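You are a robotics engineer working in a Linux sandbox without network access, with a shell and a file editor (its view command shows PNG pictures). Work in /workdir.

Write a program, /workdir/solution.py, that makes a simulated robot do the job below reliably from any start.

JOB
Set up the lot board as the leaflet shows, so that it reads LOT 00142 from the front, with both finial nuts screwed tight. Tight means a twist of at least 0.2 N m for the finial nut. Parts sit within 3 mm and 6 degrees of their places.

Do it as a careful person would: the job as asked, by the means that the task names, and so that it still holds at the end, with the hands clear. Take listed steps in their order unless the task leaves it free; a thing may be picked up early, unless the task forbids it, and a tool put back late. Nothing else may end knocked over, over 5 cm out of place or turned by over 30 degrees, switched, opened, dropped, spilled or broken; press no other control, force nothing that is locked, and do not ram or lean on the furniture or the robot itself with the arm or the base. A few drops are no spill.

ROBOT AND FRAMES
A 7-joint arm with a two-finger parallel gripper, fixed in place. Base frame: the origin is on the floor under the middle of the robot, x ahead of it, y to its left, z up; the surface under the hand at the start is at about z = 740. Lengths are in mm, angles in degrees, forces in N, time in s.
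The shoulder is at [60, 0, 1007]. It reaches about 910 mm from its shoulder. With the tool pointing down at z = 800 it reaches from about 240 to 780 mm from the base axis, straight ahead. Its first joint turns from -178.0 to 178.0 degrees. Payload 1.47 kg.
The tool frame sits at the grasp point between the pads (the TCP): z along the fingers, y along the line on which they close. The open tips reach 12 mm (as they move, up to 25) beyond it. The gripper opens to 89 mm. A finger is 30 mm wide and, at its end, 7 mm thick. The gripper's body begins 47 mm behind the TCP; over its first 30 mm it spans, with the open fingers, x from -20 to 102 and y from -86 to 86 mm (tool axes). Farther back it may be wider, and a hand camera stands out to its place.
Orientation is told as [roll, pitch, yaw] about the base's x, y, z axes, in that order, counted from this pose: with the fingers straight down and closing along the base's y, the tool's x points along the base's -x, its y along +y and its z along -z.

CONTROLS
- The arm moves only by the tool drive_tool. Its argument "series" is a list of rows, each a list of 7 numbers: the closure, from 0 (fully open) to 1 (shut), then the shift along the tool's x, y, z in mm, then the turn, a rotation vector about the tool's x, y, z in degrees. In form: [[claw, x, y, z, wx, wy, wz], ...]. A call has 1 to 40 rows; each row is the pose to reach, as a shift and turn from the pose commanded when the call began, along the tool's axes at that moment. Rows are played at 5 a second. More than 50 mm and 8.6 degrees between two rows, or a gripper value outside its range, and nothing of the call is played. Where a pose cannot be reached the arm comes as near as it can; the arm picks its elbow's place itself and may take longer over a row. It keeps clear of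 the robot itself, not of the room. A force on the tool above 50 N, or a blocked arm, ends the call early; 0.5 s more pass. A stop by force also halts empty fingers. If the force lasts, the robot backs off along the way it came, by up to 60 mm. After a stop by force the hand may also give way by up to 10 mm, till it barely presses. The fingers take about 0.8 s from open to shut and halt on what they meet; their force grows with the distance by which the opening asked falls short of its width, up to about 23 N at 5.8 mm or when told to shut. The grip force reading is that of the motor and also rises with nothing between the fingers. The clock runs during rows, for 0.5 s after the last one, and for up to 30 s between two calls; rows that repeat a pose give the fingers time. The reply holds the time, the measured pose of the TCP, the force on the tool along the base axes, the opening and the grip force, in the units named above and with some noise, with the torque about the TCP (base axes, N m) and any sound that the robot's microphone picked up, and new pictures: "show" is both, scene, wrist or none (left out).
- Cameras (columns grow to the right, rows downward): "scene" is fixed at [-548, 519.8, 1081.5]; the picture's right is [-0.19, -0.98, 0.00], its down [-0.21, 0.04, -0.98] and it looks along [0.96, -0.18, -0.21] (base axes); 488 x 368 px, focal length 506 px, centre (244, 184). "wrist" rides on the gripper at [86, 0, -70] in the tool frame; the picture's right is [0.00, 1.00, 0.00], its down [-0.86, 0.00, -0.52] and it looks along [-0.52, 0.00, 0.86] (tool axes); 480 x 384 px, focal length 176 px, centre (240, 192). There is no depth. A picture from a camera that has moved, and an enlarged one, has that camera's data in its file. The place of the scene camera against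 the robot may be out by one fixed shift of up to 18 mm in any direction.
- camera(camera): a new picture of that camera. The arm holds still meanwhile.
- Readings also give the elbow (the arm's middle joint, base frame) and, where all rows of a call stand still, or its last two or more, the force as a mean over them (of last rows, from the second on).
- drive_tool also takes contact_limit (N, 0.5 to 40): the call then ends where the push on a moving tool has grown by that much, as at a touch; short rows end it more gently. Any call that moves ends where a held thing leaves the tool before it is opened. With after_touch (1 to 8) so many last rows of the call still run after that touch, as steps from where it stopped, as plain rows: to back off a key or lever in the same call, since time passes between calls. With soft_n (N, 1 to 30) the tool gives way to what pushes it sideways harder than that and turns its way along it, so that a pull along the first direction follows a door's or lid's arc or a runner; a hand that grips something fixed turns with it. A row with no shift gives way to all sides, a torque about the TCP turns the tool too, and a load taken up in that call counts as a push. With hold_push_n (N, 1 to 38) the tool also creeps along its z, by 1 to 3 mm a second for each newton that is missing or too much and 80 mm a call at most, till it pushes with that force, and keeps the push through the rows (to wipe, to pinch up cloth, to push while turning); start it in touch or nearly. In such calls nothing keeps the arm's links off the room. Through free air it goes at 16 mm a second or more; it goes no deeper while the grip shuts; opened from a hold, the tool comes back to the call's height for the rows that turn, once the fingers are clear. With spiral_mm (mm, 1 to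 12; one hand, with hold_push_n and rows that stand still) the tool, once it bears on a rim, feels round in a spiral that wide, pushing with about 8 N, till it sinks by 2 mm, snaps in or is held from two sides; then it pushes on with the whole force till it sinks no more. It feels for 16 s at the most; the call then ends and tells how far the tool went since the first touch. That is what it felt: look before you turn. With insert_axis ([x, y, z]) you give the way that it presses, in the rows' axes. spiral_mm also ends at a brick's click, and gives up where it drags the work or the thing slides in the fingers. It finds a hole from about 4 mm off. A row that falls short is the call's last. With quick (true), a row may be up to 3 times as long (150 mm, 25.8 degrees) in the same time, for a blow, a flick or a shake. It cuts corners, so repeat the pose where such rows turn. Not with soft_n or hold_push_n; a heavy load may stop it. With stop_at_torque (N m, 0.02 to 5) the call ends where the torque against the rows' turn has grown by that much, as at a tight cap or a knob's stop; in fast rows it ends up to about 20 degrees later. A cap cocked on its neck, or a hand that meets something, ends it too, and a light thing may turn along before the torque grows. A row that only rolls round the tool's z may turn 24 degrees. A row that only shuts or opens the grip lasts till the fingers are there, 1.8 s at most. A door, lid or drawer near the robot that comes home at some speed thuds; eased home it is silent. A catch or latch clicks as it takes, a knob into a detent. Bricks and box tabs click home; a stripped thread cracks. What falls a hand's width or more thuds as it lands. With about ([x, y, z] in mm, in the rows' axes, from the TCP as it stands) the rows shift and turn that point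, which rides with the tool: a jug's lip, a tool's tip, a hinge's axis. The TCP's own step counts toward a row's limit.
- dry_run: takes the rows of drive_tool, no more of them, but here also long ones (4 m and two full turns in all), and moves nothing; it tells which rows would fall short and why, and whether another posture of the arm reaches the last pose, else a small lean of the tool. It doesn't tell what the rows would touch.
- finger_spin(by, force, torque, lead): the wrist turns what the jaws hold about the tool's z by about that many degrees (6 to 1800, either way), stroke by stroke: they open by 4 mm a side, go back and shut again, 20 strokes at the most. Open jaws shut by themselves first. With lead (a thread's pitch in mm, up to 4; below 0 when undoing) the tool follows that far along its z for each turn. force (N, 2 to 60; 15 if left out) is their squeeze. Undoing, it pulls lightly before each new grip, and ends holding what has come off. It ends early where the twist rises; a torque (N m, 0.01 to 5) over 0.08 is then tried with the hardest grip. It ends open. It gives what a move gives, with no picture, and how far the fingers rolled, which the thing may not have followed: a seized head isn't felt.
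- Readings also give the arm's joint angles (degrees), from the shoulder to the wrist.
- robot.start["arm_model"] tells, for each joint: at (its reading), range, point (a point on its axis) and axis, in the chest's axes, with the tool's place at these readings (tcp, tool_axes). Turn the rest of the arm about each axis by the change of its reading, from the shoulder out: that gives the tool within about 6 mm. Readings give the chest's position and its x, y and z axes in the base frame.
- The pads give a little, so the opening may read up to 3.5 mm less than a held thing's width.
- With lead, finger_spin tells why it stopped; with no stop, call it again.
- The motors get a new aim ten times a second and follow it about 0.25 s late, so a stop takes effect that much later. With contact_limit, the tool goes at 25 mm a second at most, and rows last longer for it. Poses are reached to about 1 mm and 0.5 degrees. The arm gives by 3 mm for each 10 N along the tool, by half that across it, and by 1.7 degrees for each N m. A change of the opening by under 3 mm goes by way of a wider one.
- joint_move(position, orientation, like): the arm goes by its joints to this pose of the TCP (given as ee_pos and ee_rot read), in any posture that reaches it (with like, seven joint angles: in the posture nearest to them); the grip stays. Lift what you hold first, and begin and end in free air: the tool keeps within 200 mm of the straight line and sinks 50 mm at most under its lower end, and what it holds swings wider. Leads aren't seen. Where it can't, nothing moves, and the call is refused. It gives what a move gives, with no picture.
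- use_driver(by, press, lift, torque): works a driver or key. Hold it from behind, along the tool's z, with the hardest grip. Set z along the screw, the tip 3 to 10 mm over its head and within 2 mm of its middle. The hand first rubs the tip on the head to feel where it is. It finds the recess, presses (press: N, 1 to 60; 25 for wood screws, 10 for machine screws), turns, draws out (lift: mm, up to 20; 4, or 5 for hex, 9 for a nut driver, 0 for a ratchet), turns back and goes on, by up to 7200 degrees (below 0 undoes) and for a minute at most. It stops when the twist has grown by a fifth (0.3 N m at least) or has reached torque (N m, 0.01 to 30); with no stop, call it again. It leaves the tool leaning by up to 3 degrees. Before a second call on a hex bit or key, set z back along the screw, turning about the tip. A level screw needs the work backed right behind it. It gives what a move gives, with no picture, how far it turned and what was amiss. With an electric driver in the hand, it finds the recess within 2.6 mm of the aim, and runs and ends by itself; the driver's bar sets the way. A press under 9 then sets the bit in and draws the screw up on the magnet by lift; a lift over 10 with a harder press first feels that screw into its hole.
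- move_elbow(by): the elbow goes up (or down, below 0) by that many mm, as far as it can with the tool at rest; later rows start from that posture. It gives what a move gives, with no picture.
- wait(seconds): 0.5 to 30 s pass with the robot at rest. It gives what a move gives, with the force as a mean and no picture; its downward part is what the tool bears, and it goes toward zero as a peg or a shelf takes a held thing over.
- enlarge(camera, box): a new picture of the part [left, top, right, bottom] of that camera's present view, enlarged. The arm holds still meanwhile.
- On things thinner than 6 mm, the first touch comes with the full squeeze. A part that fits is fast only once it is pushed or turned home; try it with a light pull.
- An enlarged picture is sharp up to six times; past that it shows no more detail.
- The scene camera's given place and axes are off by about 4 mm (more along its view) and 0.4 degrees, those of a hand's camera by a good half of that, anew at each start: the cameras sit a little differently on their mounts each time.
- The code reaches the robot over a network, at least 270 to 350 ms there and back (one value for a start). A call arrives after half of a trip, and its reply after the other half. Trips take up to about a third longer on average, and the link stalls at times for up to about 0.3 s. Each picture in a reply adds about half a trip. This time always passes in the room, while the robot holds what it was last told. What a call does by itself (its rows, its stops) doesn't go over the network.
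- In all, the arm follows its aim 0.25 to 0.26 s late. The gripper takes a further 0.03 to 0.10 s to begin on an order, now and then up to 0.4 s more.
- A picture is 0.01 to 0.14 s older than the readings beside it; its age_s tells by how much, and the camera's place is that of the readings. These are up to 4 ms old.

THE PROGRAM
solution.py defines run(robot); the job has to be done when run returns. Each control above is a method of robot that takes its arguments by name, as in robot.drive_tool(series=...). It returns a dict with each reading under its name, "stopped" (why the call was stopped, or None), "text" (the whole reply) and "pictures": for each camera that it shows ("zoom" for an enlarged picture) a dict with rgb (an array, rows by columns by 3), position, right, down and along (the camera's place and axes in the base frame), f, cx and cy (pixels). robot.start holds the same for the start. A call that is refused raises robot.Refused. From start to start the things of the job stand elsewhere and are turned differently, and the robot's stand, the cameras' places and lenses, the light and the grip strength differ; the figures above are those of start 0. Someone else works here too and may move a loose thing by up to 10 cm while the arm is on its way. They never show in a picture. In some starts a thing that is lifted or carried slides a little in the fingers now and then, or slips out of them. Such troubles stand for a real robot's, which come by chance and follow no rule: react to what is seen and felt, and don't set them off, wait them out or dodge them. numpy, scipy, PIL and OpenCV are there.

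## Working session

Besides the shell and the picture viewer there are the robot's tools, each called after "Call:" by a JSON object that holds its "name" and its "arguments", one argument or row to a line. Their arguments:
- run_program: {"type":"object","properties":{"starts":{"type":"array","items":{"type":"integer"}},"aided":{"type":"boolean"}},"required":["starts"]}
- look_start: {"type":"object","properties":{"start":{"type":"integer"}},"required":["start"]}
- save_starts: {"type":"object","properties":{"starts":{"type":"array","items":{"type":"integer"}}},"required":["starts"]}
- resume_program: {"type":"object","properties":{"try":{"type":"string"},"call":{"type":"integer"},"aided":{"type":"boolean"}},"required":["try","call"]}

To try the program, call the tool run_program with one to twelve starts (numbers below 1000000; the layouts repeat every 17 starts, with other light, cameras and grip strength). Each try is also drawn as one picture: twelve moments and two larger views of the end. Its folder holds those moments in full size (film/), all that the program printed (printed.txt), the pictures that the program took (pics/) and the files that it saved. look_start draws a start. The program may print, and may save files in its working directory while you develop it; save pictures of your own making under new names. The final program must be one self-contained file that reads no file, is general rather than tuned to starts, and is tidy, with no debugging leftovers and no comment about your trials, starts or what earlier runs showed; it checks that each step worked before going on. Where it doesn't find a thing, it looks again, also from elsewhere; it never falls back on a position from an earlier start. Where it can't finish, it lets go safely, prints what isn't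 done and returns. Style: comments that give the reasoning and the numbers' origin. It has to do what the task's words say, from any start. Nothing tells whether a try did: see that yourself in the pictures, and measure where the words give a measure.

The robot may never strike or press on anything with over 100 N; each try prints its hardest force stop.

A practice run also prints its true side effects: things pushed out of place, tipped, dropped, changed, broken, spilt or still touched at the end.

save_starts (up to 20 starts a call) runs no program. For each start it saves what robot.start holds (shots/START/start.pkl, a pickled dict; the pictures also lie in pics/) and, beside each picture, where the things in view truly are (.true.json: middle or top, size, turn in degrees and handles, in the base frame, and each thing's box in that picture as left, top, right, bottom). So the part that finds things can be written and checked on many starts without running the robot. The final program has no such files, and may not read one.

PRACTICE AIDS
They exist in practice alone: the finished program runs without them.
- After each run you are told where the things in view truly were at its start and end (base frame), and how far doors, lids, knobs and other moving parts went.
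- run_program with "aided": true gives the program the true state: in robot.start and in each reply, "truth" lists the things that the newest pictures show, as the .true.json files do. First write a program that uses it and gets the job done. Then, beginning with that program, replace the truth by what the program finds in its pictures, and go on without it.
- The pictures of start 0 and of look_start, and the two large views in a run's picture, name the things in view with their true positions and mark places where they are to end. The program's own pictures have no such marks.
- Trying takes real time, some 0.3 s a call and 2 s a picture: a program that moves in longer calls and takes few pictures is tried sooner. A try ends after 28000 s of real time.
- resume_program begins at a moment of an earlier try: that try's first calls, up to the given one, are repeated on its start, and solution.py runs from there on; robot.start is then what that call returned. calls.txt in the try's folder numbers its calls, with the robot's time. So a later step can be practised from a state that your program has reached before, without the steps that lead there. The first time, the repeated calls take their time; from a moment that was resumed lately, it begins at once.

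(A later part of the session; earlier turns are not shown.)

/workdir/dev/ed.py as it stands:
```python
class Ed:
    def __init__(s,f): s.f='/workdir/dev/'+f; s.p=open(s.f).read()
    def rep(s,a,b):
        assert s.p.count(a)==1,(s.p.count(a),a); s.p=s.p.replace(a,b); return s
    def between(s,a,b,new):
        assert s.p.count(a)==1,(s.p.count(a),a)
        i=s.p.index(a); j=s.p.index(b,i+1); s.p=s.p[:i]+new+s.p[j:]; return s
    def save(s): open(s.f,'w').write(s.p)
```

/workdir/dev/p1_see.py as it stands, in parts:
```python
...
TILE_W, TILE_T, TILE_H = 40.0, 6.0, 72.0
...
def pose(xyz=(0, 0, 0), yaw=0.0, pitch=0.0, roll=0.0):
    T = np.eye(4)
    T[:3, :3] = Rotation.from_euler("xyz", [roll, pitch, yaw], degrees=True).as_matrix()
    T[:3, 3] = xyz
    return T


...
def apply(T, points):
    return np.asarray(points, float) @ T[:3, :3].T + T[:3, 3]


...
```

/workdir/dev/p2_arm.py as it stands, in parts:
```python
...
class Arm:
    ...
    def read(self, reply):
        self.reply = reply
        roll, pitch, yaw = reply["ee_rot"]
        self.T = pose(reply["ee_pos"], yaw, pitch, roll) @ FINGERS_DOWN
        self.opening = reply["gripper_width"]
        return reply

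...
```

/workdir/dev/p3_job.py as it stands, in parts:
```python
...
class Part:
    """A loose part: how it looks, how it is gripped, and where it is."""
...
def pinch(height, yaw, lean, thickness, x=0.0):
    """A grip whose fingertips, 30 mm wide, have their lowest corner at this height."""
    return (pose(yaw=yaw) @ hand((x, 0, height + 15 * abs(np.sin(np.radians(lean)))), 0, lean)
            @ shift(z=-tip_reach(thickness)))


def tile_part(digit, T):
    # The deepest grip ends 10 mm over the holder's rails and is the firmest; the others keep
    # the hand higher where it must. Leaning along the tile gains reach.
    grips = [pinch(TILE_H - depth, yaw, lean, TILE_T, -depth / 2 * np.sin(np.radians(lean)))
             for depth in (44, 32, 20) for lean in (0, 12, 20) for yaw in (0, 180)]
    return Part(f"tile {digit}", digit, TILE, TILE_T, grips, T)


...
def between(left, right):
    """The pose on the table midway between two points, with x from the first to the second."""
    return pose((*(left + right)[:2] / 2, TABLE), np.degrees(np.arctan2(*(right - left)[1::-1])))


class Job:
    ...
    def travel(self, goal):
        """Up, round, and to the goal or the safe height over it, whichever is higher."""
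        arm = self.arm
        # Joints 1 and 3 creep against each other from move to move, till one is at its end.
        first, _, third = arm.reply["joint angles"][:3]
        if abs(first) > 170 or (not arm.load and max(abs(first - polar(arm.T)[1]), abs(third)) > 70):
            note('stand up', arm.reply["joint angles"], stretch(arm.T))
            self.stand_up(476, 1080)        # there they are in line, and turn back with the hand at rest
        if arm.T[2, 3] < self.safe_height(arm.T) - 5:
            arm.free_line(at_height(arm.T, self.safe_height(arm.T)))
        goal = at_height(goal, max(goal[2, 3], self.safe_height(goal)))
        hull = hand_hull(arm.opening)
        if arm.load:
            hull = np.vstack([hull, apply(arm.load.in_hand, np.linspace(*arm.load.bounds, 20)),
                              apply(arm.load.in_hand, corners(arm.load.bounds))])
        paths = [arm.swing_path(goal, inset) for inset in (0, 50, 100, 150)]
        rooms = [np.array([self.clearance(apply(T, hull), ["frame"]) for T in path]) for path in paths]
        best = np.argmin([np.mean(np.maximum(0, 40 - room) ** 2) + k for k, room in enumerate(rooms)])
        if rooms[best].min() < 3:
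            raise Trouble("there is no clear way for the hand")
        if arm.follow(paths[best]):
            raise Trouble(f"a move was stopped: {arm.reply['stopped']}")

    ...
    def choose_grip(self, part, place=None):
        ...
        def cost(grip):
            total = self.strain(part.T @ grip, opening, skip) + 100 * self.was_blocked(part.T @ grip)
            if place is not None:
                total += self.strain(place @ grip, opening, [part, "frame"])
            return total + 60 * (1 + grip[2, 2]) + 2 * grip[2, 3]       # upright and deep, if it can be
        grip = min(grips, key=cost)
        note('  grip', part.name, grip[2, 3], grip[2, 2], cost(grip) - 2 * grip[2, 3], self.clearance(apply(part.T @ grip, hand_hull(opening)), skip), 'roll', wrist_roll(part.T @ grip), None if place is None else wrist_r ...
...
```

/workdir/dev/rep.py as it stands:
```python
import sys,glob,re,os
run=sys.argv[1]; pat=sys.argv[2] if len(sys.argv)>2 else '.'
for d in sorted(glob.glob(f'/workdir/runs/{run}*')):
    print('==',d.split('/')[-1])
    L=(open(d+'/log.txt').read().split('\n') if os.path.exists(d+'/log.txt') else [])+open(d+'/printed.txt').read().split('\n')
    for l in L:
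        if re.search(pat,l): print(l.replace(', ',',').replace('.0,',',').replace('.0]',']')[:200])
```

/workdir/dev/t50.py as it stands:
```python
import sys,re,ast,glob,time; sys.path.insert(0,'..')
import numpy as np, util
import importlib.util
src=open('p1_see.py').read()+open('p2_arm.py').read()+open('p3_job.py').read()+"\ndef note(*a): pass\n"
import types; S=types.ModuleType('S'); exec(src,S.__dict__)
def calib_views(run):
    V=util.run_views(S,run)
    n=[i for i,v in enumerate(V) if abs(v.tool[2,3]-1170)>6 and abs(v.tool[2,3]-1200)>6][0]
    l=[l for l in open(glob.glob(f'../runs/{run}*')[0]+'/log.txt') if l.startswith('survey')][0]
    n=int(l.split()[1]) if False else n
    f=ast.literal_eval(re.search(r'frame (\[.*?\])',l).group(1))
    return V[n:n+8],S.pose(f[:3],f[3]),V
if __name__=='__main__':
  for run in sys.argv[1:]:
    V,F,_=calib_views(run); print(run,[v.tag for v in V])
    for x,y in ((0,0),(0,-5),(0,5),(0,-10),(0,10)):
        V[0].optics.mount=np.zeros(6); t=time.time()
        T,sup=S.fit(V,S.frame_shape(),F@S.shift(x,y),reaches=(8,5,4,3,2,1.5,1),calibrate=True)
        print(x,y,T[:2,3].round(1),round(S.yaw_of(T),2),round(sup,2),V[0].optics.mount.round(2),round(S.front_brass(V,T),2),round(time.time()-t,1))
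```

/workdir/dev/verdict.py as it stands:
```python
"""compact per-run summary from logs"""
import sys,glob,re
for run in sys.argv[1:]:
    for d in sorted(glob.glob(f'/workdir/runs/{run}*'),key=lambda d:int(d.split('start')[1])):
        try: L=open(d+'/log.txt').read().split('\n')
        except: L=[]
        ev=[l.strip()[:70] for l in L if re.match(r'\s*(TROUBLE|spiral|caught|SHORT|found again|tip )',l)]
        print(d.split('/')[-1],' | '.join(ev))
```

Call:
{"name": "run_program", "arguments": {
  "starts": [102,103,104,105,106,107,108,109,110,111,112,113]
}}

```text
start 102: the program ran to its end; ended at 959 s after 315 calls; force stops 0; side effects: none; picture: runs/038_start102/film.png
truly, at the start (base frame, mm): lot board frame middle [366.0, 342.0, 809.0], turned -50.0 degrees; number zero tile middle [120.0, 545.0, 782.0], turned -60.0 degrees; number zero tile middle [678.0, 37.0, 782.0], turned -39.0 degrees; number one tile middle [547.0, 143.0, 782.0], turned -39.0 degrees; number four tile middle [92.0, 593.0, 782.0], turned -60.0 degrees; number two tile middle [591.0, 108.0, 782.0], turned -39.0 degrees; header bar middle [310.0, 187.0, 754.0], turned 137.0 degrees; finial nut middle [170.0, 348.0, 757.0], turned 166.0 degrees; finial nut middle [516.0, 51.0, 757.0], turned 148.0 degrees; number seven tile middle [149.0, 496.0, 782.0], turned -60.0 degrees; tile holder middle [120.0, 545.0, 752.0], turned -60.0 degrees
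truly, at the end (base frame, mm): lot board frame middle [365.0, 341.0, 809.0], turned -50.0 degrees; number zero tile middle [333.0, 379.0, 800.0], turned -50.0 degrees; number zero tile middle [301.0, 418.0, 800.0], turned -50.0 degrees; number one tile middle [365.0, 341.0, 800.0], turned -50.0 degrees; number four tile middle [397.0, 303.0, 800.0], turned -51.0 degrees; number two tile middle [429.0, 264.0, 800.0], turned -50.0 degrees; header bar middle [365.0, 340.0, 852.0], turned -50.0 degrees; finial nut middle [275.0, 450.0, 883.0], turned 25.0 degrees; finial nut middle [456.0, 232.0, 883.0], turned -158.0 degrees
Done: the board reads LOT 00142, and both finial nuts are tight.

start 103: the program ran to its end; ended at 1017 s after 325 calls; force stops 0; side effects: none; picture: runs/038_start103/film.png
truly, at the start (base frame, mm): lot board frame middle [386.0, 422.0, 809.0], turned 157.0 degrees; number zero tile middle [161.0, 600.0, 782.0], turned -7.0 degrees; number zero tile middle [671.0, 118.0, 782.0], turned -73.0 degrees; number one tile middle [623.0, 279.0, 782.0], turned -73.0 degrees; number four tile middle [106.0, 607.0, 782.0], turned -7.0 degrees; number two tile middle [639.0, 225.0, 782.0], turned -73.0 degrees; header bar middle [390.0, 121.0, 754.0], turned -47.0 degrees; finial nut middle [148.0, 450.0, 757.0], turned 75.0 degrees; finial nut middle [447.0, 188.0, 757.0], turned 158.0 degrees; number nine tile middle [655.0, 171.0, 782.0], turned -73.0 degrees; tile holder middle [647.0, 198.0, 752.0], turned -73.0 degrees
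truly, at the end (base frame, mm): lot board frame middle [386.0, 422.0, 809.0], turned 157.0 degrees; number zero tile middle [431.0, 402.0, 800.0], turned 157.0 degrees; number zero tile middle [478.0, 382.0, 800.0], turned 157.0 degrees; number one tile middle [386.0, 421.0, 800.0], turned 157.0 degrees; number four tile middle [340.0, 441.0, 800.0], turned 157.0 degrees; number two tile middle [294.0, 461.0, 800.0], turned 157.0 degrees; header bar middle [385.0, 422.0, 852.0], turned 157.0 degrees; finial nut middle [255.0, 477.0, 883.0], turned -24.0 degrees; finial nut middle [516.0, 366.0, 883.0], turned -89.0 degrees
Done: the board reads LOT 00142, and both finial nuts are tight.

start 104: the program ran to its end; ended at 1045 s after 343 calls; force stops 0; side effects: none; picture: runs/038_start104/film.png
truly, at the start (base frame, mm): lot board frame middle [370.0, 277.0, 809.0], turned 66.0 degrees; number zero tile middle [225.0, 536.0, 782.0], turned -33.0 degrees; number zero tile middle [621.0, 56.0, 782.0], turned -43.0 degrees; number one tile middle [498.0, 170.0, 782.0], turned -43.0 degrees; number four tile middle [178.0, 567.0, 782.0], turned -33.0 degrees; number two tile middle [539.0, 132.0, 782.0], turned -43.0 degrees; header bar middle [521.0, -50.0, 754.0], turned -39.0 degrees; finial nut middle [205.0, 443.0, 757.0], turned -106.0 degrees; finial nut middle [487.0, 78.0, 757.0], turned 55.0 degrees; number nine tile middle [580.0, 94.0, 782.0], turned -43.0 degrees; tile holder middle [560.0, 113.0, 752.0], turned -43.0 degrees
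truly, at the end (base frame, mm): lot board frame middle [370.0, 277.0, 809.0], turned 66.0 degrees; header bar middle [371.0, 277.0, 852.0], turned 66.0 degrees; finial nut middle [428.0, 407.0, 883.0], turned 124.0 degrees; finial nut middle [312.0, 148.0, 883.0], turned 46.0 degrees
Done: the board reads LOT 00142, and both finial nuts are tight.

start 105: the program ran to its end; ended at 959 s after 319 calls; force stops 0; side effects: none; picture: runs/038_start105/film.png
truly, at the start (base frame, mm): lot board frame middle [356.0, 376.0, 809.0], turned -41.0 degrees; number zero tile middle [291.0, 623.0, 782.0], turned -49.0 degrees; number zero tile middle [657.0, 129.0, 782.0], turned -26.0 degrees; number one tile middle [505.0, 202.0, 782.0], turned -26.0 degrees; number four tile middle [255.0, 666.0, 782.0], turned -49.0 degrees; number two tile middle [556.0, 178.0, 782.0], turned -26.0 degrees; header bar middle [276.0, 279.0, 754.0], turned -52.0 degrees; finial nut middle [111.0, 414.0, 757.0], turned 115.0 degrees; finial nut middle [470.0, 90.0, 757.0], turned 137.0 degrees; number seven tile middle [328.0, 581.0, 782.0], turned -49.0 degrees; tile holder middle [291.0, 623.0, 752.0], turned -49.0 degrees; leaflet middle [621.0, 475.0, 873.0], turned -27.0 degrees
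truly, at the end (base frame, mm): lot board frame middle [356.0, 376.0, 809.0], turned -41.0 degrees; number zero tile middle [319.0, 409.0, 800.0], turned -41.0 degrees; number zero tile middle [281.0, 442.0, 800.0], turned -41.0 degrees; number one tile middle [356.0, 376.0, 800.0], turned -41.0 degrees; number four tile middle [394.0, 343.0, 800.0], turned -41.0 degrees; number two tile middle [431.0, 310.0, 800.0], turned -41.0 degrees; header bar middle [357.0, 376.0, 852.0], turned -41.0 degrees; finial nut middle [249.0, 469.0, 883.0], turned -36.0 degrees; finial nut middle [463.0, 283.0, 883.0], turned -99.0 degrees
Done: the board reads LOT 00142, and both finial nuts are tight.

start 106: the program ran to its end; ended at 979 s after 331 calls; force stops 0; side effects: none; picture: runs/038_start106/film.png
truly, at the start (base frame, mm): lot board frame middle [465.0, 274.0, 809.0], turned -46.0 degrees; number zero tile middle [300.0, 553.0, 782.0], turned -56.0 degrees; number zero tile middle [754.0, -49.0, 782.0], turned -34.0 degrees; number one tile middle [615.0, 46.0, 782.0], turned -34.0 degrees; number four tile middle [269.0, 599.0, 782.0], turned -56.0 degrees; number two tile middle [662.0, 15.0, 782.0], turned -34.0 degrees; header bar middle [388.0, 155.0, 754.0], turned 153.0 degrees; finial nut middle [186.0, 375.0, 757.0], turned 150.0 degrees; finial nut middle [500.0, -49.0, 757.0], turned 170.0 degrees; number nine tile middle [708.0, -17.0, 782.0], turned -34.0 degrees; tile holder middle [685.0, -1.0, 752.0], turned -34.0 degrees; leaflet middle [589.0, 386.0, 873.0], turned -46.0 degrees
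truly, at the end (base frame, mm): lot board frame middle [465.0, 274.0, 809.0], turned -46.0 degrees; number zero tile middle [430.0, 309.0, 800.0], turned -46.0 degrees; number zero tile middle [395.0, 345.0, 800.0], turned -46.0 degrees; number one tile middle [465.0, 274.0, 800.0], turned -46.0 degrees; number four tile middle [500.0, 238.0, 800.0], turned -46.0 degrees; number two tile middle [534.0, 203.0, 800.0], turned -46.0 degrees; header bar middle [465.0, 274.0, 852.0], turned -46.0 degrees; finial nut middle [365.0, 375.0, 883.0], turned 16.0 degrees; finial nut middle [564.0, 172.0, 883.0], turned -70.0 degrees
Done: the board reads LOT 00142, and both finial nuts are tight.

start 107: the program ran to its end; ended at 1073 s after 334 calls; force stops 0; side effects: none; picture: runs/038_start107/film.png
truly, at the start (base frame, mm): lot board frame middle [419.0, 316.0, 809.0], turned 141.0 degrees; number zero tile middle [206.0, 569.0, 782.0], turned -25.0 degrees; number zero tile middle [738.0, 41.0, 782.0], turned -35.0 degrees; number one tile middle [601.0, 139.0, 782.0], turned -35.0 degrees; number four tile middle [155.0, 592.0, 782.0], turned -25.0 degrees; number two tile middle [647.0, 106.0, 782.0], turned -35.0 degrees; header bar middle [544.0, 377.0, 754.0], turned -45.0 degrees; finial nut middle [347.0, 220.0, 757.0], turned -157.0 degrees; finial nut middle [479.0, 106.0, 757.0], turned -156.0 degrees; number nine tile middle [692.0, 74.0, 782.0], turned -35.0 degrees; tile holder middle [670.0, 90.0, 752.0], turned -35.0 degrees
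truly, at the end (base frame, mm): lot board frame middle [418.0, 316.0, 809.0], turned 141.0 degrees; number zero tile middle [457.0, 285.0, 800.0], turned 141.0 degrees; number zero tile middle [495.0, 253.0, 800.0], turned 141.0 degrees; number one tile middle [418.0, 316.0, 800.0], turned 141.0 degrees; number four tile middle [379.0, 348.0, 800.0], turned 141.0 degrees; number two tile middle [340.0, 380.0, 800.0], turned 141.0 degrees; header bar middle [418.0, 317.0, 852.0], turned 141.0 degrees; finial nut middle [308.0, 406.0, 883.0], turned 161.0 degrees; finial nut middle [528.0, 226.0, 883.0], turned -44.0 degrees
Done: the board reads LOT 00142, and both finial nuts are tight.

start 108: the program ran to its end; ended at 1021 s after 328 calls; force stops 0; side effects: none; picture: runs/038_start108/film.png
truly, at the start (base frame, mm): lot board frame middle [427.0, -126.0, 809.0], turned -93.0 degrees; number zero tile middle [459.0, 162.0, 782.0], turned -72.0 degrees; number zero tile middle [479.0, -551.0, 782.0], turned -114.0 degrees; number one tile middle [548.0, -397.0, 782.0], turned -114.0 degrees; number four tile middle [442.0, 216.0, 782.0], turned -72.0 degrees; number two tile middle [525.0, -448.0, 782.0], turned -114.0 degrees; header bar middle [264.0, -286.0, 754.0], turned -98.0 degrees; finial nut middle [321.0, 51.0, 757.0], turned 93.0 degrees; finial nut middle [357.0, -402.0, 757.0], turned 60.0 degrees; number nine tile middle [502.0, -500.0, 782.0], turned -114.0 degrees; tile holder middle [514.0, -474.0, 752.0], turned -114.0 degrees
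truly, at the end (base frame, mm): lot board frame middle [426.0, -126.0, 809.0], turned -93.0 degrees; number zero tile middle [431.0, -26.0, 800.0], turned -93.0 degrees; header bar middle [426.0, -125.0, 852.0], turned -93.0 degrees; finial nut middle [433.0, 16.0, 883.0], turned -44.0 degrees; finial nut middle [419.0, -267.0, 883.0], turned -168.0 degrees
Done: the board reads LOT 00142, and both finial nuts are tight.

start 109: the program ran to its end; ended at 1150 s after 328 calls; force stops 0; side effects: none; picture: runs/038_start109/film.png
truly, at the start (base frame, mm): lot board frame middle [334.0, 440.0, 809.0], turned -58.0 degrees; number zero tile middle [65.0, 629.0, 782.0], turned -13.0 degrees; number zero tile middle [537.0, 93.0, 782.0], turned -55.0 degrees; number one tile middle [439.0, 230.0, 782.0], turned -55.0 degrees; number four tile middle [11.0, 642.0, 782.0], turned -13.0 degrees; number two tile middle [472.0, 184.0, 782.0], turned -55.0 degrees; header bar middle [207.0, 403.0, 754.0], turned 133.0 degrees; finial nut middle [-1.0, 466.0, 757.0], turned -65.0 degrees; finial nut middle [337.0, 221.0, 757.0], turned 43.0 degrees; number nine tile middle [504.0, 138.0, 782.0], turned -55.0 degrees; tile holder middle [488.0, 161.0, 752.0], turned -55.0 degrees; leaflet middle [549.0, 521.0, 873.0], turned -41.0 degrees
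truly, at the end (base frame, mm): lot board frame middle [333.0, 439.0, 809.0], turned -59.0 degrees; number zero tile middle [307.0, 482.0, 800.0], turned -59.0 degrees; number zero tile middle [281.0, 525.0, 800.0], turned -58.0 degrees; number one tile middle [333.0, 440.0, 800.0], turned -59.0 degrees; number four tile middle [360.0, 396.0, 800.0], turned -59.0 degrees; number two tile middle [385.0, 354.0, 800.0], turned -59.0 degrees; header bar middle [334.0, 439.0, 852.0], turned -59.0 degrees; finial nut middle [259.0, 561.0, 883.0], turned 117.0 degrees; finial nut middle [407.0, 318.0, 883.0], turned 132.0 degrees
Done: the board reads LOT 00142, and both finial nuts are tight.

start 110: the program ran to its end; ended at 1023 s after 331 calls; force stops 0; side effects: none; picture: runs/038_start110/film.png
truly, at the start (base frame, mm): lot board frame middle [506.0, -123.0, 809.0], turned -89.0 degrees; number zero tile middle [469.0, 187.0, 782.0], turned -85.0 degrees; number zero tile middle [536.0, -525.0, 782.0], turned -69.0 degrees; number one tile middle [475.0, -369.0, 782.0], turned -69.0 degrees; number four tile middle [464.0, 243.0, 782.0], turned -85.0 degrees; number two tile middle [496.0, -421.0, 782.0], turned -69.0 degrees; header bar middle [383.0, -63.0, 754.0], turned 96.0 degrees; finial nut middle [329.0, 124.0, 757.0], turned -179.0 degrees; finial nut middle [290.0, -249.0, 757.0], turned -173.0 degrees; number seven tile middle [474.0, 131.0, 782.0], turned -85.0 degrees; tile holder middle [469.0, 187.0, 752.0], turned -85.0 degrees; leaflet middle [742.0, -140.0, 873.0], turned -73.0 degrees
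truly, at the end (base frame, mm): lot board frame middle [506.0, -123.0, 809.0], turned -89.0 degrees; number zero tile middle [505.0, -73.0, 800.0], turned -89.0 degrees; number zero tile middle [504.0, -23.0, 800.0], turned -89.0 degrees; number one tile middle [506.0, -123.0, 800.0], turned -89.0 degrees; number four tile middle [507.0, -173.0, 800.0], turned -89.0 degrees; number two tile middle [508.0, -223.0, 800.0], turned -89.0 degrees; header bar middle [507.0, -122.0, 852.0], turned -89.0 degrees; finial nut middle [504.0, 19.0, 883.0], turned 32.0 degrees; finial nut middle [508.0, -265.0, 883.0], turned -53.0 degrees
Done: the board reads LOT 00142, and both finial nuts are tight.

start 111: the program ran to its end; ended at 1043 s after 364 calls; force stops 0; side effects: none; picture: runs/038_start111/film.png
truly, at the start (base frame, mm): lot board frame middle [457.0, 414.0, 809.0], turned -41.0 degrees; number zero tile middle [193.0, 584.0, 782.0], turned -42.0 degrees; number zero tile middle [694.0, 100.0, 782.0], turned -64.0 degrees; number one tile middle [620.0, 251.0, 782.0], turned -64.0 degrees; number four tile middle [151.0, 622.0, 782.0], turned -42.0 degrees; number two tile middle [645.0, 200.0, 782.0], turned -64.0 degrees; header bar middle [341.0, 268.0, 754.0], turned -39.0 degrees; finial nut middle [246.0, 442.0, 757.0], turned 154.0 degrees; finial nut middle [489.0, 113.0, 757.0], turned 61.0 degrees; number nine tile middle [670.0, 150.0, 782.0], turned -64.0 degrees
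truly, at the end (base frame, mm): lot board frame middle [457.0, 414.0, 809.0], turned -41.0 degrees; number zero tile middle [420.0, 446.0, 800.0], turned -41.0 degrees; number zero tile middle [381.0, 480.0, 800.0], turned -41.0 degrees; number one tile middle [457.0, 414.0, 800.0], turned -41.0 degrees; number four tile middle [495.0, 382.0, 800.0], turned -41.0 degrees; number two tile middle [533.0, 349.0, 800.0], turned -41.0 degrees; header bar middle [458.0, 414.0, 852.0], turned -41.0 degrees; finial nut middle [349.0, 507.0, 883.0], turned -36.0 degrees; finial nut middle [565.0, 322.0, 883.0], turned 171.0 degrees
Trying again: the header bar has moved.
Done: the board reads LOT 00142, and both finial nuts are tight.

start 112: the program ran to its end; ended at 131 s after 57 calls; force stops 0; side effects: none; picture: runs/038_start112/film.png
truly, at the start (base frame, mm): lot board frame middle [345.0, 434.0, 809.0], turned -61.0 degrees; number zero tile middle [110.0, 660.0, 782.0], turned -69.0 degrees; number zero tile middle [631.0, 111.0, 782.0], turned -68.0 degrees; number one tile middle [569.0, 267.0, 782.0], turned -68.0 degrees; number four tile middle [90.0, 713.0, 782.0], turned -69.0 degrees; number two tile middle [590.0, 215.0, 782.0], turned -68.0 degrees; header bar middle [247.0, 329.0, 754.0], turned 138.0 degrees; finial nut middle [87.0, 539.0, 757.0], turned -12.0 degrees; finial nut middle [437.0, 167.0, 757.0], turned 157.0 degrees; number seven tile middle [130.0, 608.0, 782.0], turned -69.0 degrees; tile holder middle [110.0, 660.0, 752.0], turned -69.0 degrees
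truly, at the end (base frame, mm): lot board frame middle [345.0, 434.0, 809.0], turned -61.0 degrees; number zero tile middle [110.0, 660.0, 782.0], turned -69.0 degrees; number zero tile middle [631.0, 111.0, 782.0], turned -68.0 degrees; number one tile middle [569.0, 267.0, 782.0], turned -68.0 degrees; number four tile middle [90.0, 713.0, 782.0], turned -69.0 degrees; number two tile middle [590.0, 215.0, 782.0], turned -68.0 degrees; header bar middle [247.0, 329.0, 754.0], turned 138.0 degrees; finial nut middle [87.0, 539.0, 757.0], turned -12.0 degrees; finial nut middle [437.0, 167.0, 757.0], turned 157.0 degrees
Trying again: there is no clear way for the hand.
Trying again: there is no clear way for the hand.
Trying again: there is no clear way for the hand.
Trying again: there is no clear way for the hand.
Trying again: there is no clear way for the hand.
Trying again: there is no clear way for the hand.
Trying again: there is no clear way for the hand.
Trying again: there is no clear way for the hand.
Stopped: the step has failed eight times. Not done: tile 0 in slot 1, tile 0 in slot 2, tile 1 in slot 3, tile 4 in slot 4, tile 2 in slot 5, reading the number, the header bar, the left finial nut, the right finial nut.

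start 113: the program ran to its end; ended at 1030 s after 367 calls; force stops 0; side effects: none; picture: runs/038_start113/film.png
truly, at the start (base frame, mm): lot board frame middle [370.0, 463.0, 809.0], turned -51.0 degrees; number zero tile middle [94.0, 663.0, 782.0], turned -29.0 degrees; number zero tile middle [662.0, 171.0, 782.0], turned -39.0 degrees; number one tile middle [532.0, 278.0, 782.0], turned -39.0 degrees; number four tile middle [45.0, 690.0, 782.0], turned -29.0 degrees; number two tile middle [575.0, 242.0, 782.0], turned -39.0 degrees; header bar middle [283.0, 366.0, 754.0], turned 125.0 degrees; finial nut middle [149.0, 387.0, 757.0], turned 91.0 degrees; finial nut middle [379.0, 169.0, 757.0], turned -154.0 degrees; number seven tile middle [143.0, 636.0, 782.0], turned -29.0 degrees; tile holder middle [94.0, 663.0, 752.0], turned -29.0 degrees
truly, at the end (base frame, mm): lot board frame middle [370.0, 462.0, 809.0], turned -51.0 degrees; number zero tile middle [338.0, 501.0, 800.0], turned -51.0 degrees; number zero tile middle [307.0, 540.0, 800.0], turned -51.0 degrees; number one tile middle [369.0, 462.0, 800.0], turned -51.0 degrees; number four tile middle [401.0, 423.0, 800.0], turned -51.0 degrees; number two tile middle [433.0, 385.0, 800.0], turned -51.0 degrees; header bar middle [370.0, 461.0, 852.0], turned -51.0 degrees; finial nut middle [280.0, 573.0, 883.0], turned -50.0 degrees; finial nut middle [459.0, 352.0, 883.0], turned -73.0 degrees
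Trying again: the finial nut slipped out of the fingers.
Done: the board reads LOT 00142, and both finial nuts are tight.
```

```bash
cd /workdir; python3 dev/rep.py 038_start112 . | head -22; python3 dev/verdict.py 038; grep -h -A2 '^survey' runs/034_start95/log.txt runs/033_start78/log.txt | cut -c1-260; grep -h '^survey' runs/038_start112/log.txt
```

```text
== 038_start112
survey 3 frame [343.25,432.16,740,-61.26] bar [244.83,325.9,740,138.41] nuts [87.06,532.37,740,-0] [432.06,166.37,740,-0] leaflet [405.06,577.37,740,-36]
walls (np.float64(-135.0),435)
holders ([597,189,740,112],4,[('0',-84),('9',-28),('2',26),('1',81)]) ([108,655,740,111],3,[('7',-59),('0',2),('4',56)])
calibrate 0 [345.31,434.51,740,-61.58] 0.73 [0.32,-4.13,2.67,0.11,0.08,0.43] 0.86 6
 holder [600.79,187.92,740,111.53] 0.63 [('0',-84),('9',-28),('2',28),('1',84)]
ink 0.27 False
  grip tile 0 52.5 -1.0 261.74 2.07 roll -100.65 -52.89
  measure tile 0 [631.56,110.26,746,-68.47] 1.0 1.0 [-0.47,0.13,-0] true None
TROUBLE there is no clear way for the hand [585.7,147.4,950.7,141.46] 79.3
  grip tile 0 52.5 -1.0 254.75 2.45 roll -100.61 -52.89
  measure tile 0 [631.65,110.36,746,-68.47] 1.0 1.0 [-0.05,0.13,-0] true None
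TROUBLE there is no clear way for the hand [583.9,147.2,949.2,141.54] 85.6
  grip tile 0 52.5 -1.0 254.74 2.45 roll -100.6 -52.89
  measure tile 0 [631.99,110.24,746,-68.47] 1.0 1.0 [0.24,0.27,-0] true None
TROUBLE there is no clear way for the hand [585,147,950.7,141.46] 92.4
  grip tile 0 52.5 -1.0 260.79 2.12 roll -100.62 -52.89
  measure tile 0 [631.86,110.29,746,-68.47] 1.0 1.0 [-0.1,-0.11,-0] true None
TROUBLE there is no clear way for the hand [585,148.9,950,141.53] 99.3
  grip tile 0 52.5 -1.0 258.3 2.25 roll -100.61 -52.89
  measure tile 0 [631.88,110.34,746,-68.47] 1.0 1.0 [-0.04,0.04,-0] true None
TROUBLE there is no clear way for the hand [584,147.9,950.2,141.46] 105.7
038_start102 
038_start103 
038_start104 spiral 7.2 [-1.5, 0.8, -0.2] stopped in row 3: it sank and bears again
038_start105 
038_start106 
038_start107 
038_start108 
038_start109 
038_start110 spiral 6.56 [-0.8, -0.9, 0.6] stopped in row 3: it sank and bears agai | spiral 6.4 [-1.7, 0.9, -0.7] stopped in row 3: it sank and bears again
038_start111 TROUBLE the header bar has moved [350.0, 259.4, 811.4, 141.3] 465.9 | found again header bar
038_start112 TROUBLE there is no clear way for the hand [585.7, 147.4, 950.7, 141.4 | TROUBLE there is no clear way for the hand [583.9, 147.2, 949.2, 141.5 | TROUBLE there is no clear way for the hand [585.0, 147.0, 950.7, 141.4 | TROUBLE there is no clear way for the hand [585.0, 148.9, 950.0, 141.5 | TROUBLE there is no clear way for the hand [584.0, 147.9, 950.2, 141.4 | TROUBLE there is no clear way for the hand [585.0, 146.9, 948.9, 141.5 | TROUBLE there is no clear way for the hand [584.9, 148.0, 950.4, 141.5 | TROUBLE there is no clear way for the hand [584.9, 148.0, 950.4, 141.5
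038_start113 TROUBLE the finial nut slipped out of the fingers [146.3, 384.7, 962.7
survey 4 frame [348.7, 433.54, 740.0, -61.12] bar [249.44, 327.64, 740.0, 138.26] nuts [439.05, 165.71, 740.0, -0.0] [88.05, 537.71, 740.0, -0.0] leaflet [412.05, 576.71, 740.0, -36.0]
walls (np.float64(-135.0), 442)
holders ([602.0, 187.0, 740.0, 112.0], 4, [('0', -84), ('9', -28), ('2', 28), ('1', 84)]) ([112.0, 659.0, 740.0, 111.0], 3, [('7', -57), ('0', 1), ('4', 52)])
--
survey 4 frame [345.27, 433.9, 740.0, -61.13] bar [246.95, 327.14, 740.0, 138.4] nuts [436.17, 164.61, 740.0, -0.0] [88.17, 536.61, 740.0, -0.0] leaflet [409.17, 578.61, 740.0, -36.0]
walls (np.float64(-135.0), 439)
holders ([601.0, 187.0, 740.0, 112.0], 4, [('0', -83), ('9', -28), ('2', 28), ('1', 84)]) ([109.0, 659.0, 740.0, 111.0], 3, [('7', -57), ('0', 2), ('4', 52)])
survey 3 frame [343.25, 432.16, 740.0, -61.26] bar [244.83, 325.9, 740.0, 138.41] nuts [87.06, 532.37, 740.0, -0.0] [432.06, 166.37, 740.0, -0.0] leaflet [405.06, 577.37, 740.0, -36.0]
```

```bash
cd /workdir && python3 - <<'E'
import glob,re,ast,numpy as np
R={}
for d in sorted(glob.glob('runs/029*')+glob.glob('runs/03[348]*')):
    s=int(d.split('start')[1]); L=open(d+'/log.txt').read().split('\n')
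    w=re.findall(r'float64\((\S+)\), (\d+)',[l for l in L if l.startswith('walls')][-1])
    h=re.findall(r'\(\[(\S+), (\S+), \S+, (\S+)\], (\d)',[l for l in L if l.startswith('holders')][-1])
    rooms=[float(re.sub(r'\s+',' ',l.strip()).split()[6]) for l in L if l.strip().startswith('grip tile')]
    for yaw,dist in w:
        n=np.array([-np.sin(np.radians(float(yaw))),np.cos(np.radians(float(yaw)))])
        best=None
        for x,y,a,p in h:
            u=np.array([np.cos(np.radians(float(a))),np.sin(np.radians(float(a)))])
            g=float(dist)-np.array([float(x),float(y)])@n-abs(u@n)*28*(int(p)-1)
            if best is None or g<best[0]: best=(round(g),round(np.degrees(np.arccos(abs(u@n)))))
        R.setdefault(s%17,[]).append((int(dist),*best,min(rooms)))
    if not w: R.setdefault(s%17,[]).append(('no wall',min(rooms)))
for k in sorted(R): print(k,R[k])
E
```

```text
0 [(532, 86, 7, 19.84), (542, 86, 6, 25.57)]
1 [(490, 98, 29, 34.54), (495, 98, 28, 36.16)]
2 [(588, 188, 2, 38.74), (584, 186, 2, 43.8)]
3 [(483, 112, 19, 19.67), (492, 114, 18, 21.96)]
4 [(638, 71, 11, 5.44), (644, 74, 10, 10.51), (640, 71, 10, 8.09)]
5 [(585, 95, 9, 27.59), (587, 95, 10, 33.46), (588, 96, 10, 32.27)]
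6 [(648, 91, 24, 33.12), (635, 87, 24, 20.71), (638, 87, 24, 24.12)]
7 [(442, 126, 10, 28.84), (438, 124, 10, 28.46), (439, 126, 9, 28.91)]
8 [(638, 115, 21, 30.61), (638, 115, 21, 26.01), (643, 114, 20, 30.43)]
9 [(535, 116, 19, 25.9), (535, 118, 19, 26.23), (539, 118, 19, 25.81)]
10 [(439, 69, 23, 5.63), (442, 71, 23, 9.13), (435, 69, 23, 2.07)]
11 [(434, 93, 7, 26.36), (441, 92, 6, 26.05), (443, 89, 6, 25.23)]
12 [(538, 116, 5, 23.5), (539, 116, 5, 23.5)]
13 [(641, 89, 18, 20.92), (641, 89, 18, 26.59)]
14 [(490, 77, 20, 12.46), (495, 78, 20, 15.28)]
15 [(591, 74, 8, 13.24), (589, 73, 8, 11.44)]
16 [(441, 93, 29, 31.41), (439, 94, 30, 33.28)]
```

```bash
cd /workdir/dev && python3 - <<'E'
from ed import Ed
e=Ed('p3_job.py')
e.between('''    # The deepest grip ends 10 mm''','''    return Part(f"tile''','''    # The deepest grip ends 10 mm over the holder's rails and is the firmest; the others keep
    # the hand higher where it must. Leaning along the tile gains reach; leaning the other
    # way, 7 mm off the middle, gains 16 mm of room from a wall.
    grips = [pinch(TILE_H - depth, yaw, lean, TILE_T, off - depth / 2 * np.sin(np.radians(lean)))
             for depth in (44, 32, 20) for lean, off in ((0, 0), (12, 0), (20, 0), (-5, -7)) for yaw in (0, 180)]
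''')
e.rep('''            return total + 60 * (1 + grip[2, 2]) + 2 * grip[2, 3]       # upright and deep, if it can be
''','''            # Upright, deep and in the middle, if it can be.
            return total + 60 * (1 + grip[2, 2]) + 2 * grip[2, 3] + 3 * np.hypot(*grip[:2, 3])
''')
e.rep("        if rooms[best].min() < 3:\n","        if rooms[best].min() <= 0:\n")
e.save()
E
cd /workdir && python3 - <<'E'
import glob,re,ast,sys,numpy as np,pickle
sys.path.insert(0,'dev')
from t50 import S
E
cd dev && cat > t52.py <<'E'
from t50 import *
import pickle
Ls={}
for d in sorted(glob.glob('../runs/033*')+glob.glob('../runs/034*')+glob.glob('../runs/038*')):
    s=int(d.split('start')[1]); L=open(d+'/log.txt').read().split('\n')
    sv=[l for l in L if l.startswith('survey')][-1]; a=[ast.literal_eval(x) for x in re.findall(r'\[.*?\]',sv)]
    w=[(float(y),float(q)) for y,q in re.findall(r'float64\((\S+)\), (\d+)',[l for l in L if l.startswith('walls')][-1])]
    h=[(float(x),float(y),float(yaw),int(p)) for x,y,yaw,p in re.findall(r'\(\[(\S+), (\S+), \S+, (\S+)\], (\d)',[l for l in L if l.startswith('holders')][-1])]
    Ls[s%17]=dict(frame=a[0],bar=a[1],nuts=a[2:4],leaflet=a[4],walls=w,holders=sorted(h,key=lambda h:h[3]))
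pickle.dump(Ls,open('../tmp/layouts.pkl','wb'))
for k in sorted(Ls):
    l=Ls[k]; wy,wd=l['walls'][0]; ty=round((wy+180)/45)*45   # direction in which the table lies
    def t(x,y,yaw=None,mod=360):
        p=S.apply(S.pose(yaw=-ty),(x,y,0)); return f"{p[0]:4.0f},{p[1]:4.0f}"+('' if yaw is None else f",{(yaw-ty+90+mod/2)%mod-mod/2:4.0f}")
    g=lambda v,mod=360:t(v[0],v[1],v[3],mod)
    print(f"{k:2d} {ty:3d} w{wd:.0f} F{g(l['frame'])} B{g(l['bar'],180)} L{g(l['leaflet'])} N",*[t(*n[:2]) for n in l['nuts']],'H',*[t(*h[:3],180) for h in l['holders']])
E
python3 t52.py
```

```text
 0  45 w542 F 499, -20,  -5 B 350, -91,   2 L 596,-180,   3 N  399,-331  365, 123 H  470, 298, -15  496,-373,   6
 1  45 w495 F 574,  26,-158 B 364,-191,  -2 L 721,  93,   0 N  453,-182  426, 214 H  541, 313,  38  602,-318, -28
 2  45 w584 F 455, -66, 111 B 331,-402,   6 L 659,-130,   6 N  396,-287  456, 167 H  535, 218,  12  472,-314,   2
 3  45 w492 F 518,  19,   4 B 394,   6,  -7 L 687,-127,  18 N  371, 218  400,-265 H  644, 240,  -4  530,-288,  19
 4  45 w640 F 522,-137,  -1 B 384,-166,  18 L 593,-146,   0 N  319,-390  398, 130 H  603, 177, -11  483,-486,  10
 5  45 w588 F 521, -71,-174 B 652,-118,  -1 L 727, -32,   9 N  401, -87  413,-261 H  549, 257,  20  537,-409,  10
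 6   0 w638 F 425,-127,  -3 B 262,-288,  -8 L 606,-168,   0 N  354,-402  321,  48 H  457, 160,  18  510,-474, -24
 7  45 w439 F 549,  77, -13 B 431, 140,  -2 L 664, -25,   3 N  327, 334  397, -80 H  491, 402,  32  461,-231,  -9
 8   0 w643 F 507,-122,   1 B 385, -72,   7 L 654,-168,  18 N  291,-249  330, 123 H  468, 188,   5  508,-446,  21
 9  45 w539 F 618, -31,   4 B 432, -53,   6 L 745, -48,   0 N  488, 137  429,-266 H  552, 277,   3  590,-342, -19
10  45 w435 F 548,  63, -16 B 404,  57,   3 L 695, 122,   9 N  438, 315  423,-188 H  540, 387, -24  556,-288, -23
11  45 w443 F 589,  65,  -6 B 459,  57, -10 L 752,  11,  18 N  388,-150  379, 168 H  535, 401,  16  581,-265,   6
12  45 w539 F 540, -38,   3 B 427,-120,   2 L 675,-185,  15 N  488,-342  435, 216 H  571, 252,  10  563,-339,  -5
13  45 w641 F 511,-117,-168 B 346,-179,   5 L 613,-128,   0 N  335,-393  362,  89 H  579, 197,  12  483,-472, -18
14  45 w495 F 600,  18,  -7 B 479, -19,  -6 L 698, -23,   0 N  439,-239  475, 263 H  590, 304, -17  598,-338, -20
15  45 w589 F 542, -81,   9 B 384, -88, -17 L 687,-117, -12 N  339,-295  324, 127 H  466, 214,  17  502,-433,   8
16  45 w439 F 584,  80, 177 B 449,  71,  -3 L 795, 102, -15 N  556,-125  441, 304 H  599, 354,  -8  607,-272,  30Traceback (most recent call last):
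  File "<stdin>", line 3, in <module>
  File "/workdir/dev/t50.py", line 4, in <module>
    src=open('p1_see.py').read()+open('p2_arm.py').read()+open('p3_job.py').read()+"\ndef note(*a): pass\n"
        ~~~~^^^^^^^^^^^^^
FileNotFoundError: [Errno 2] No such file or directory: 'p1_see.py'
```

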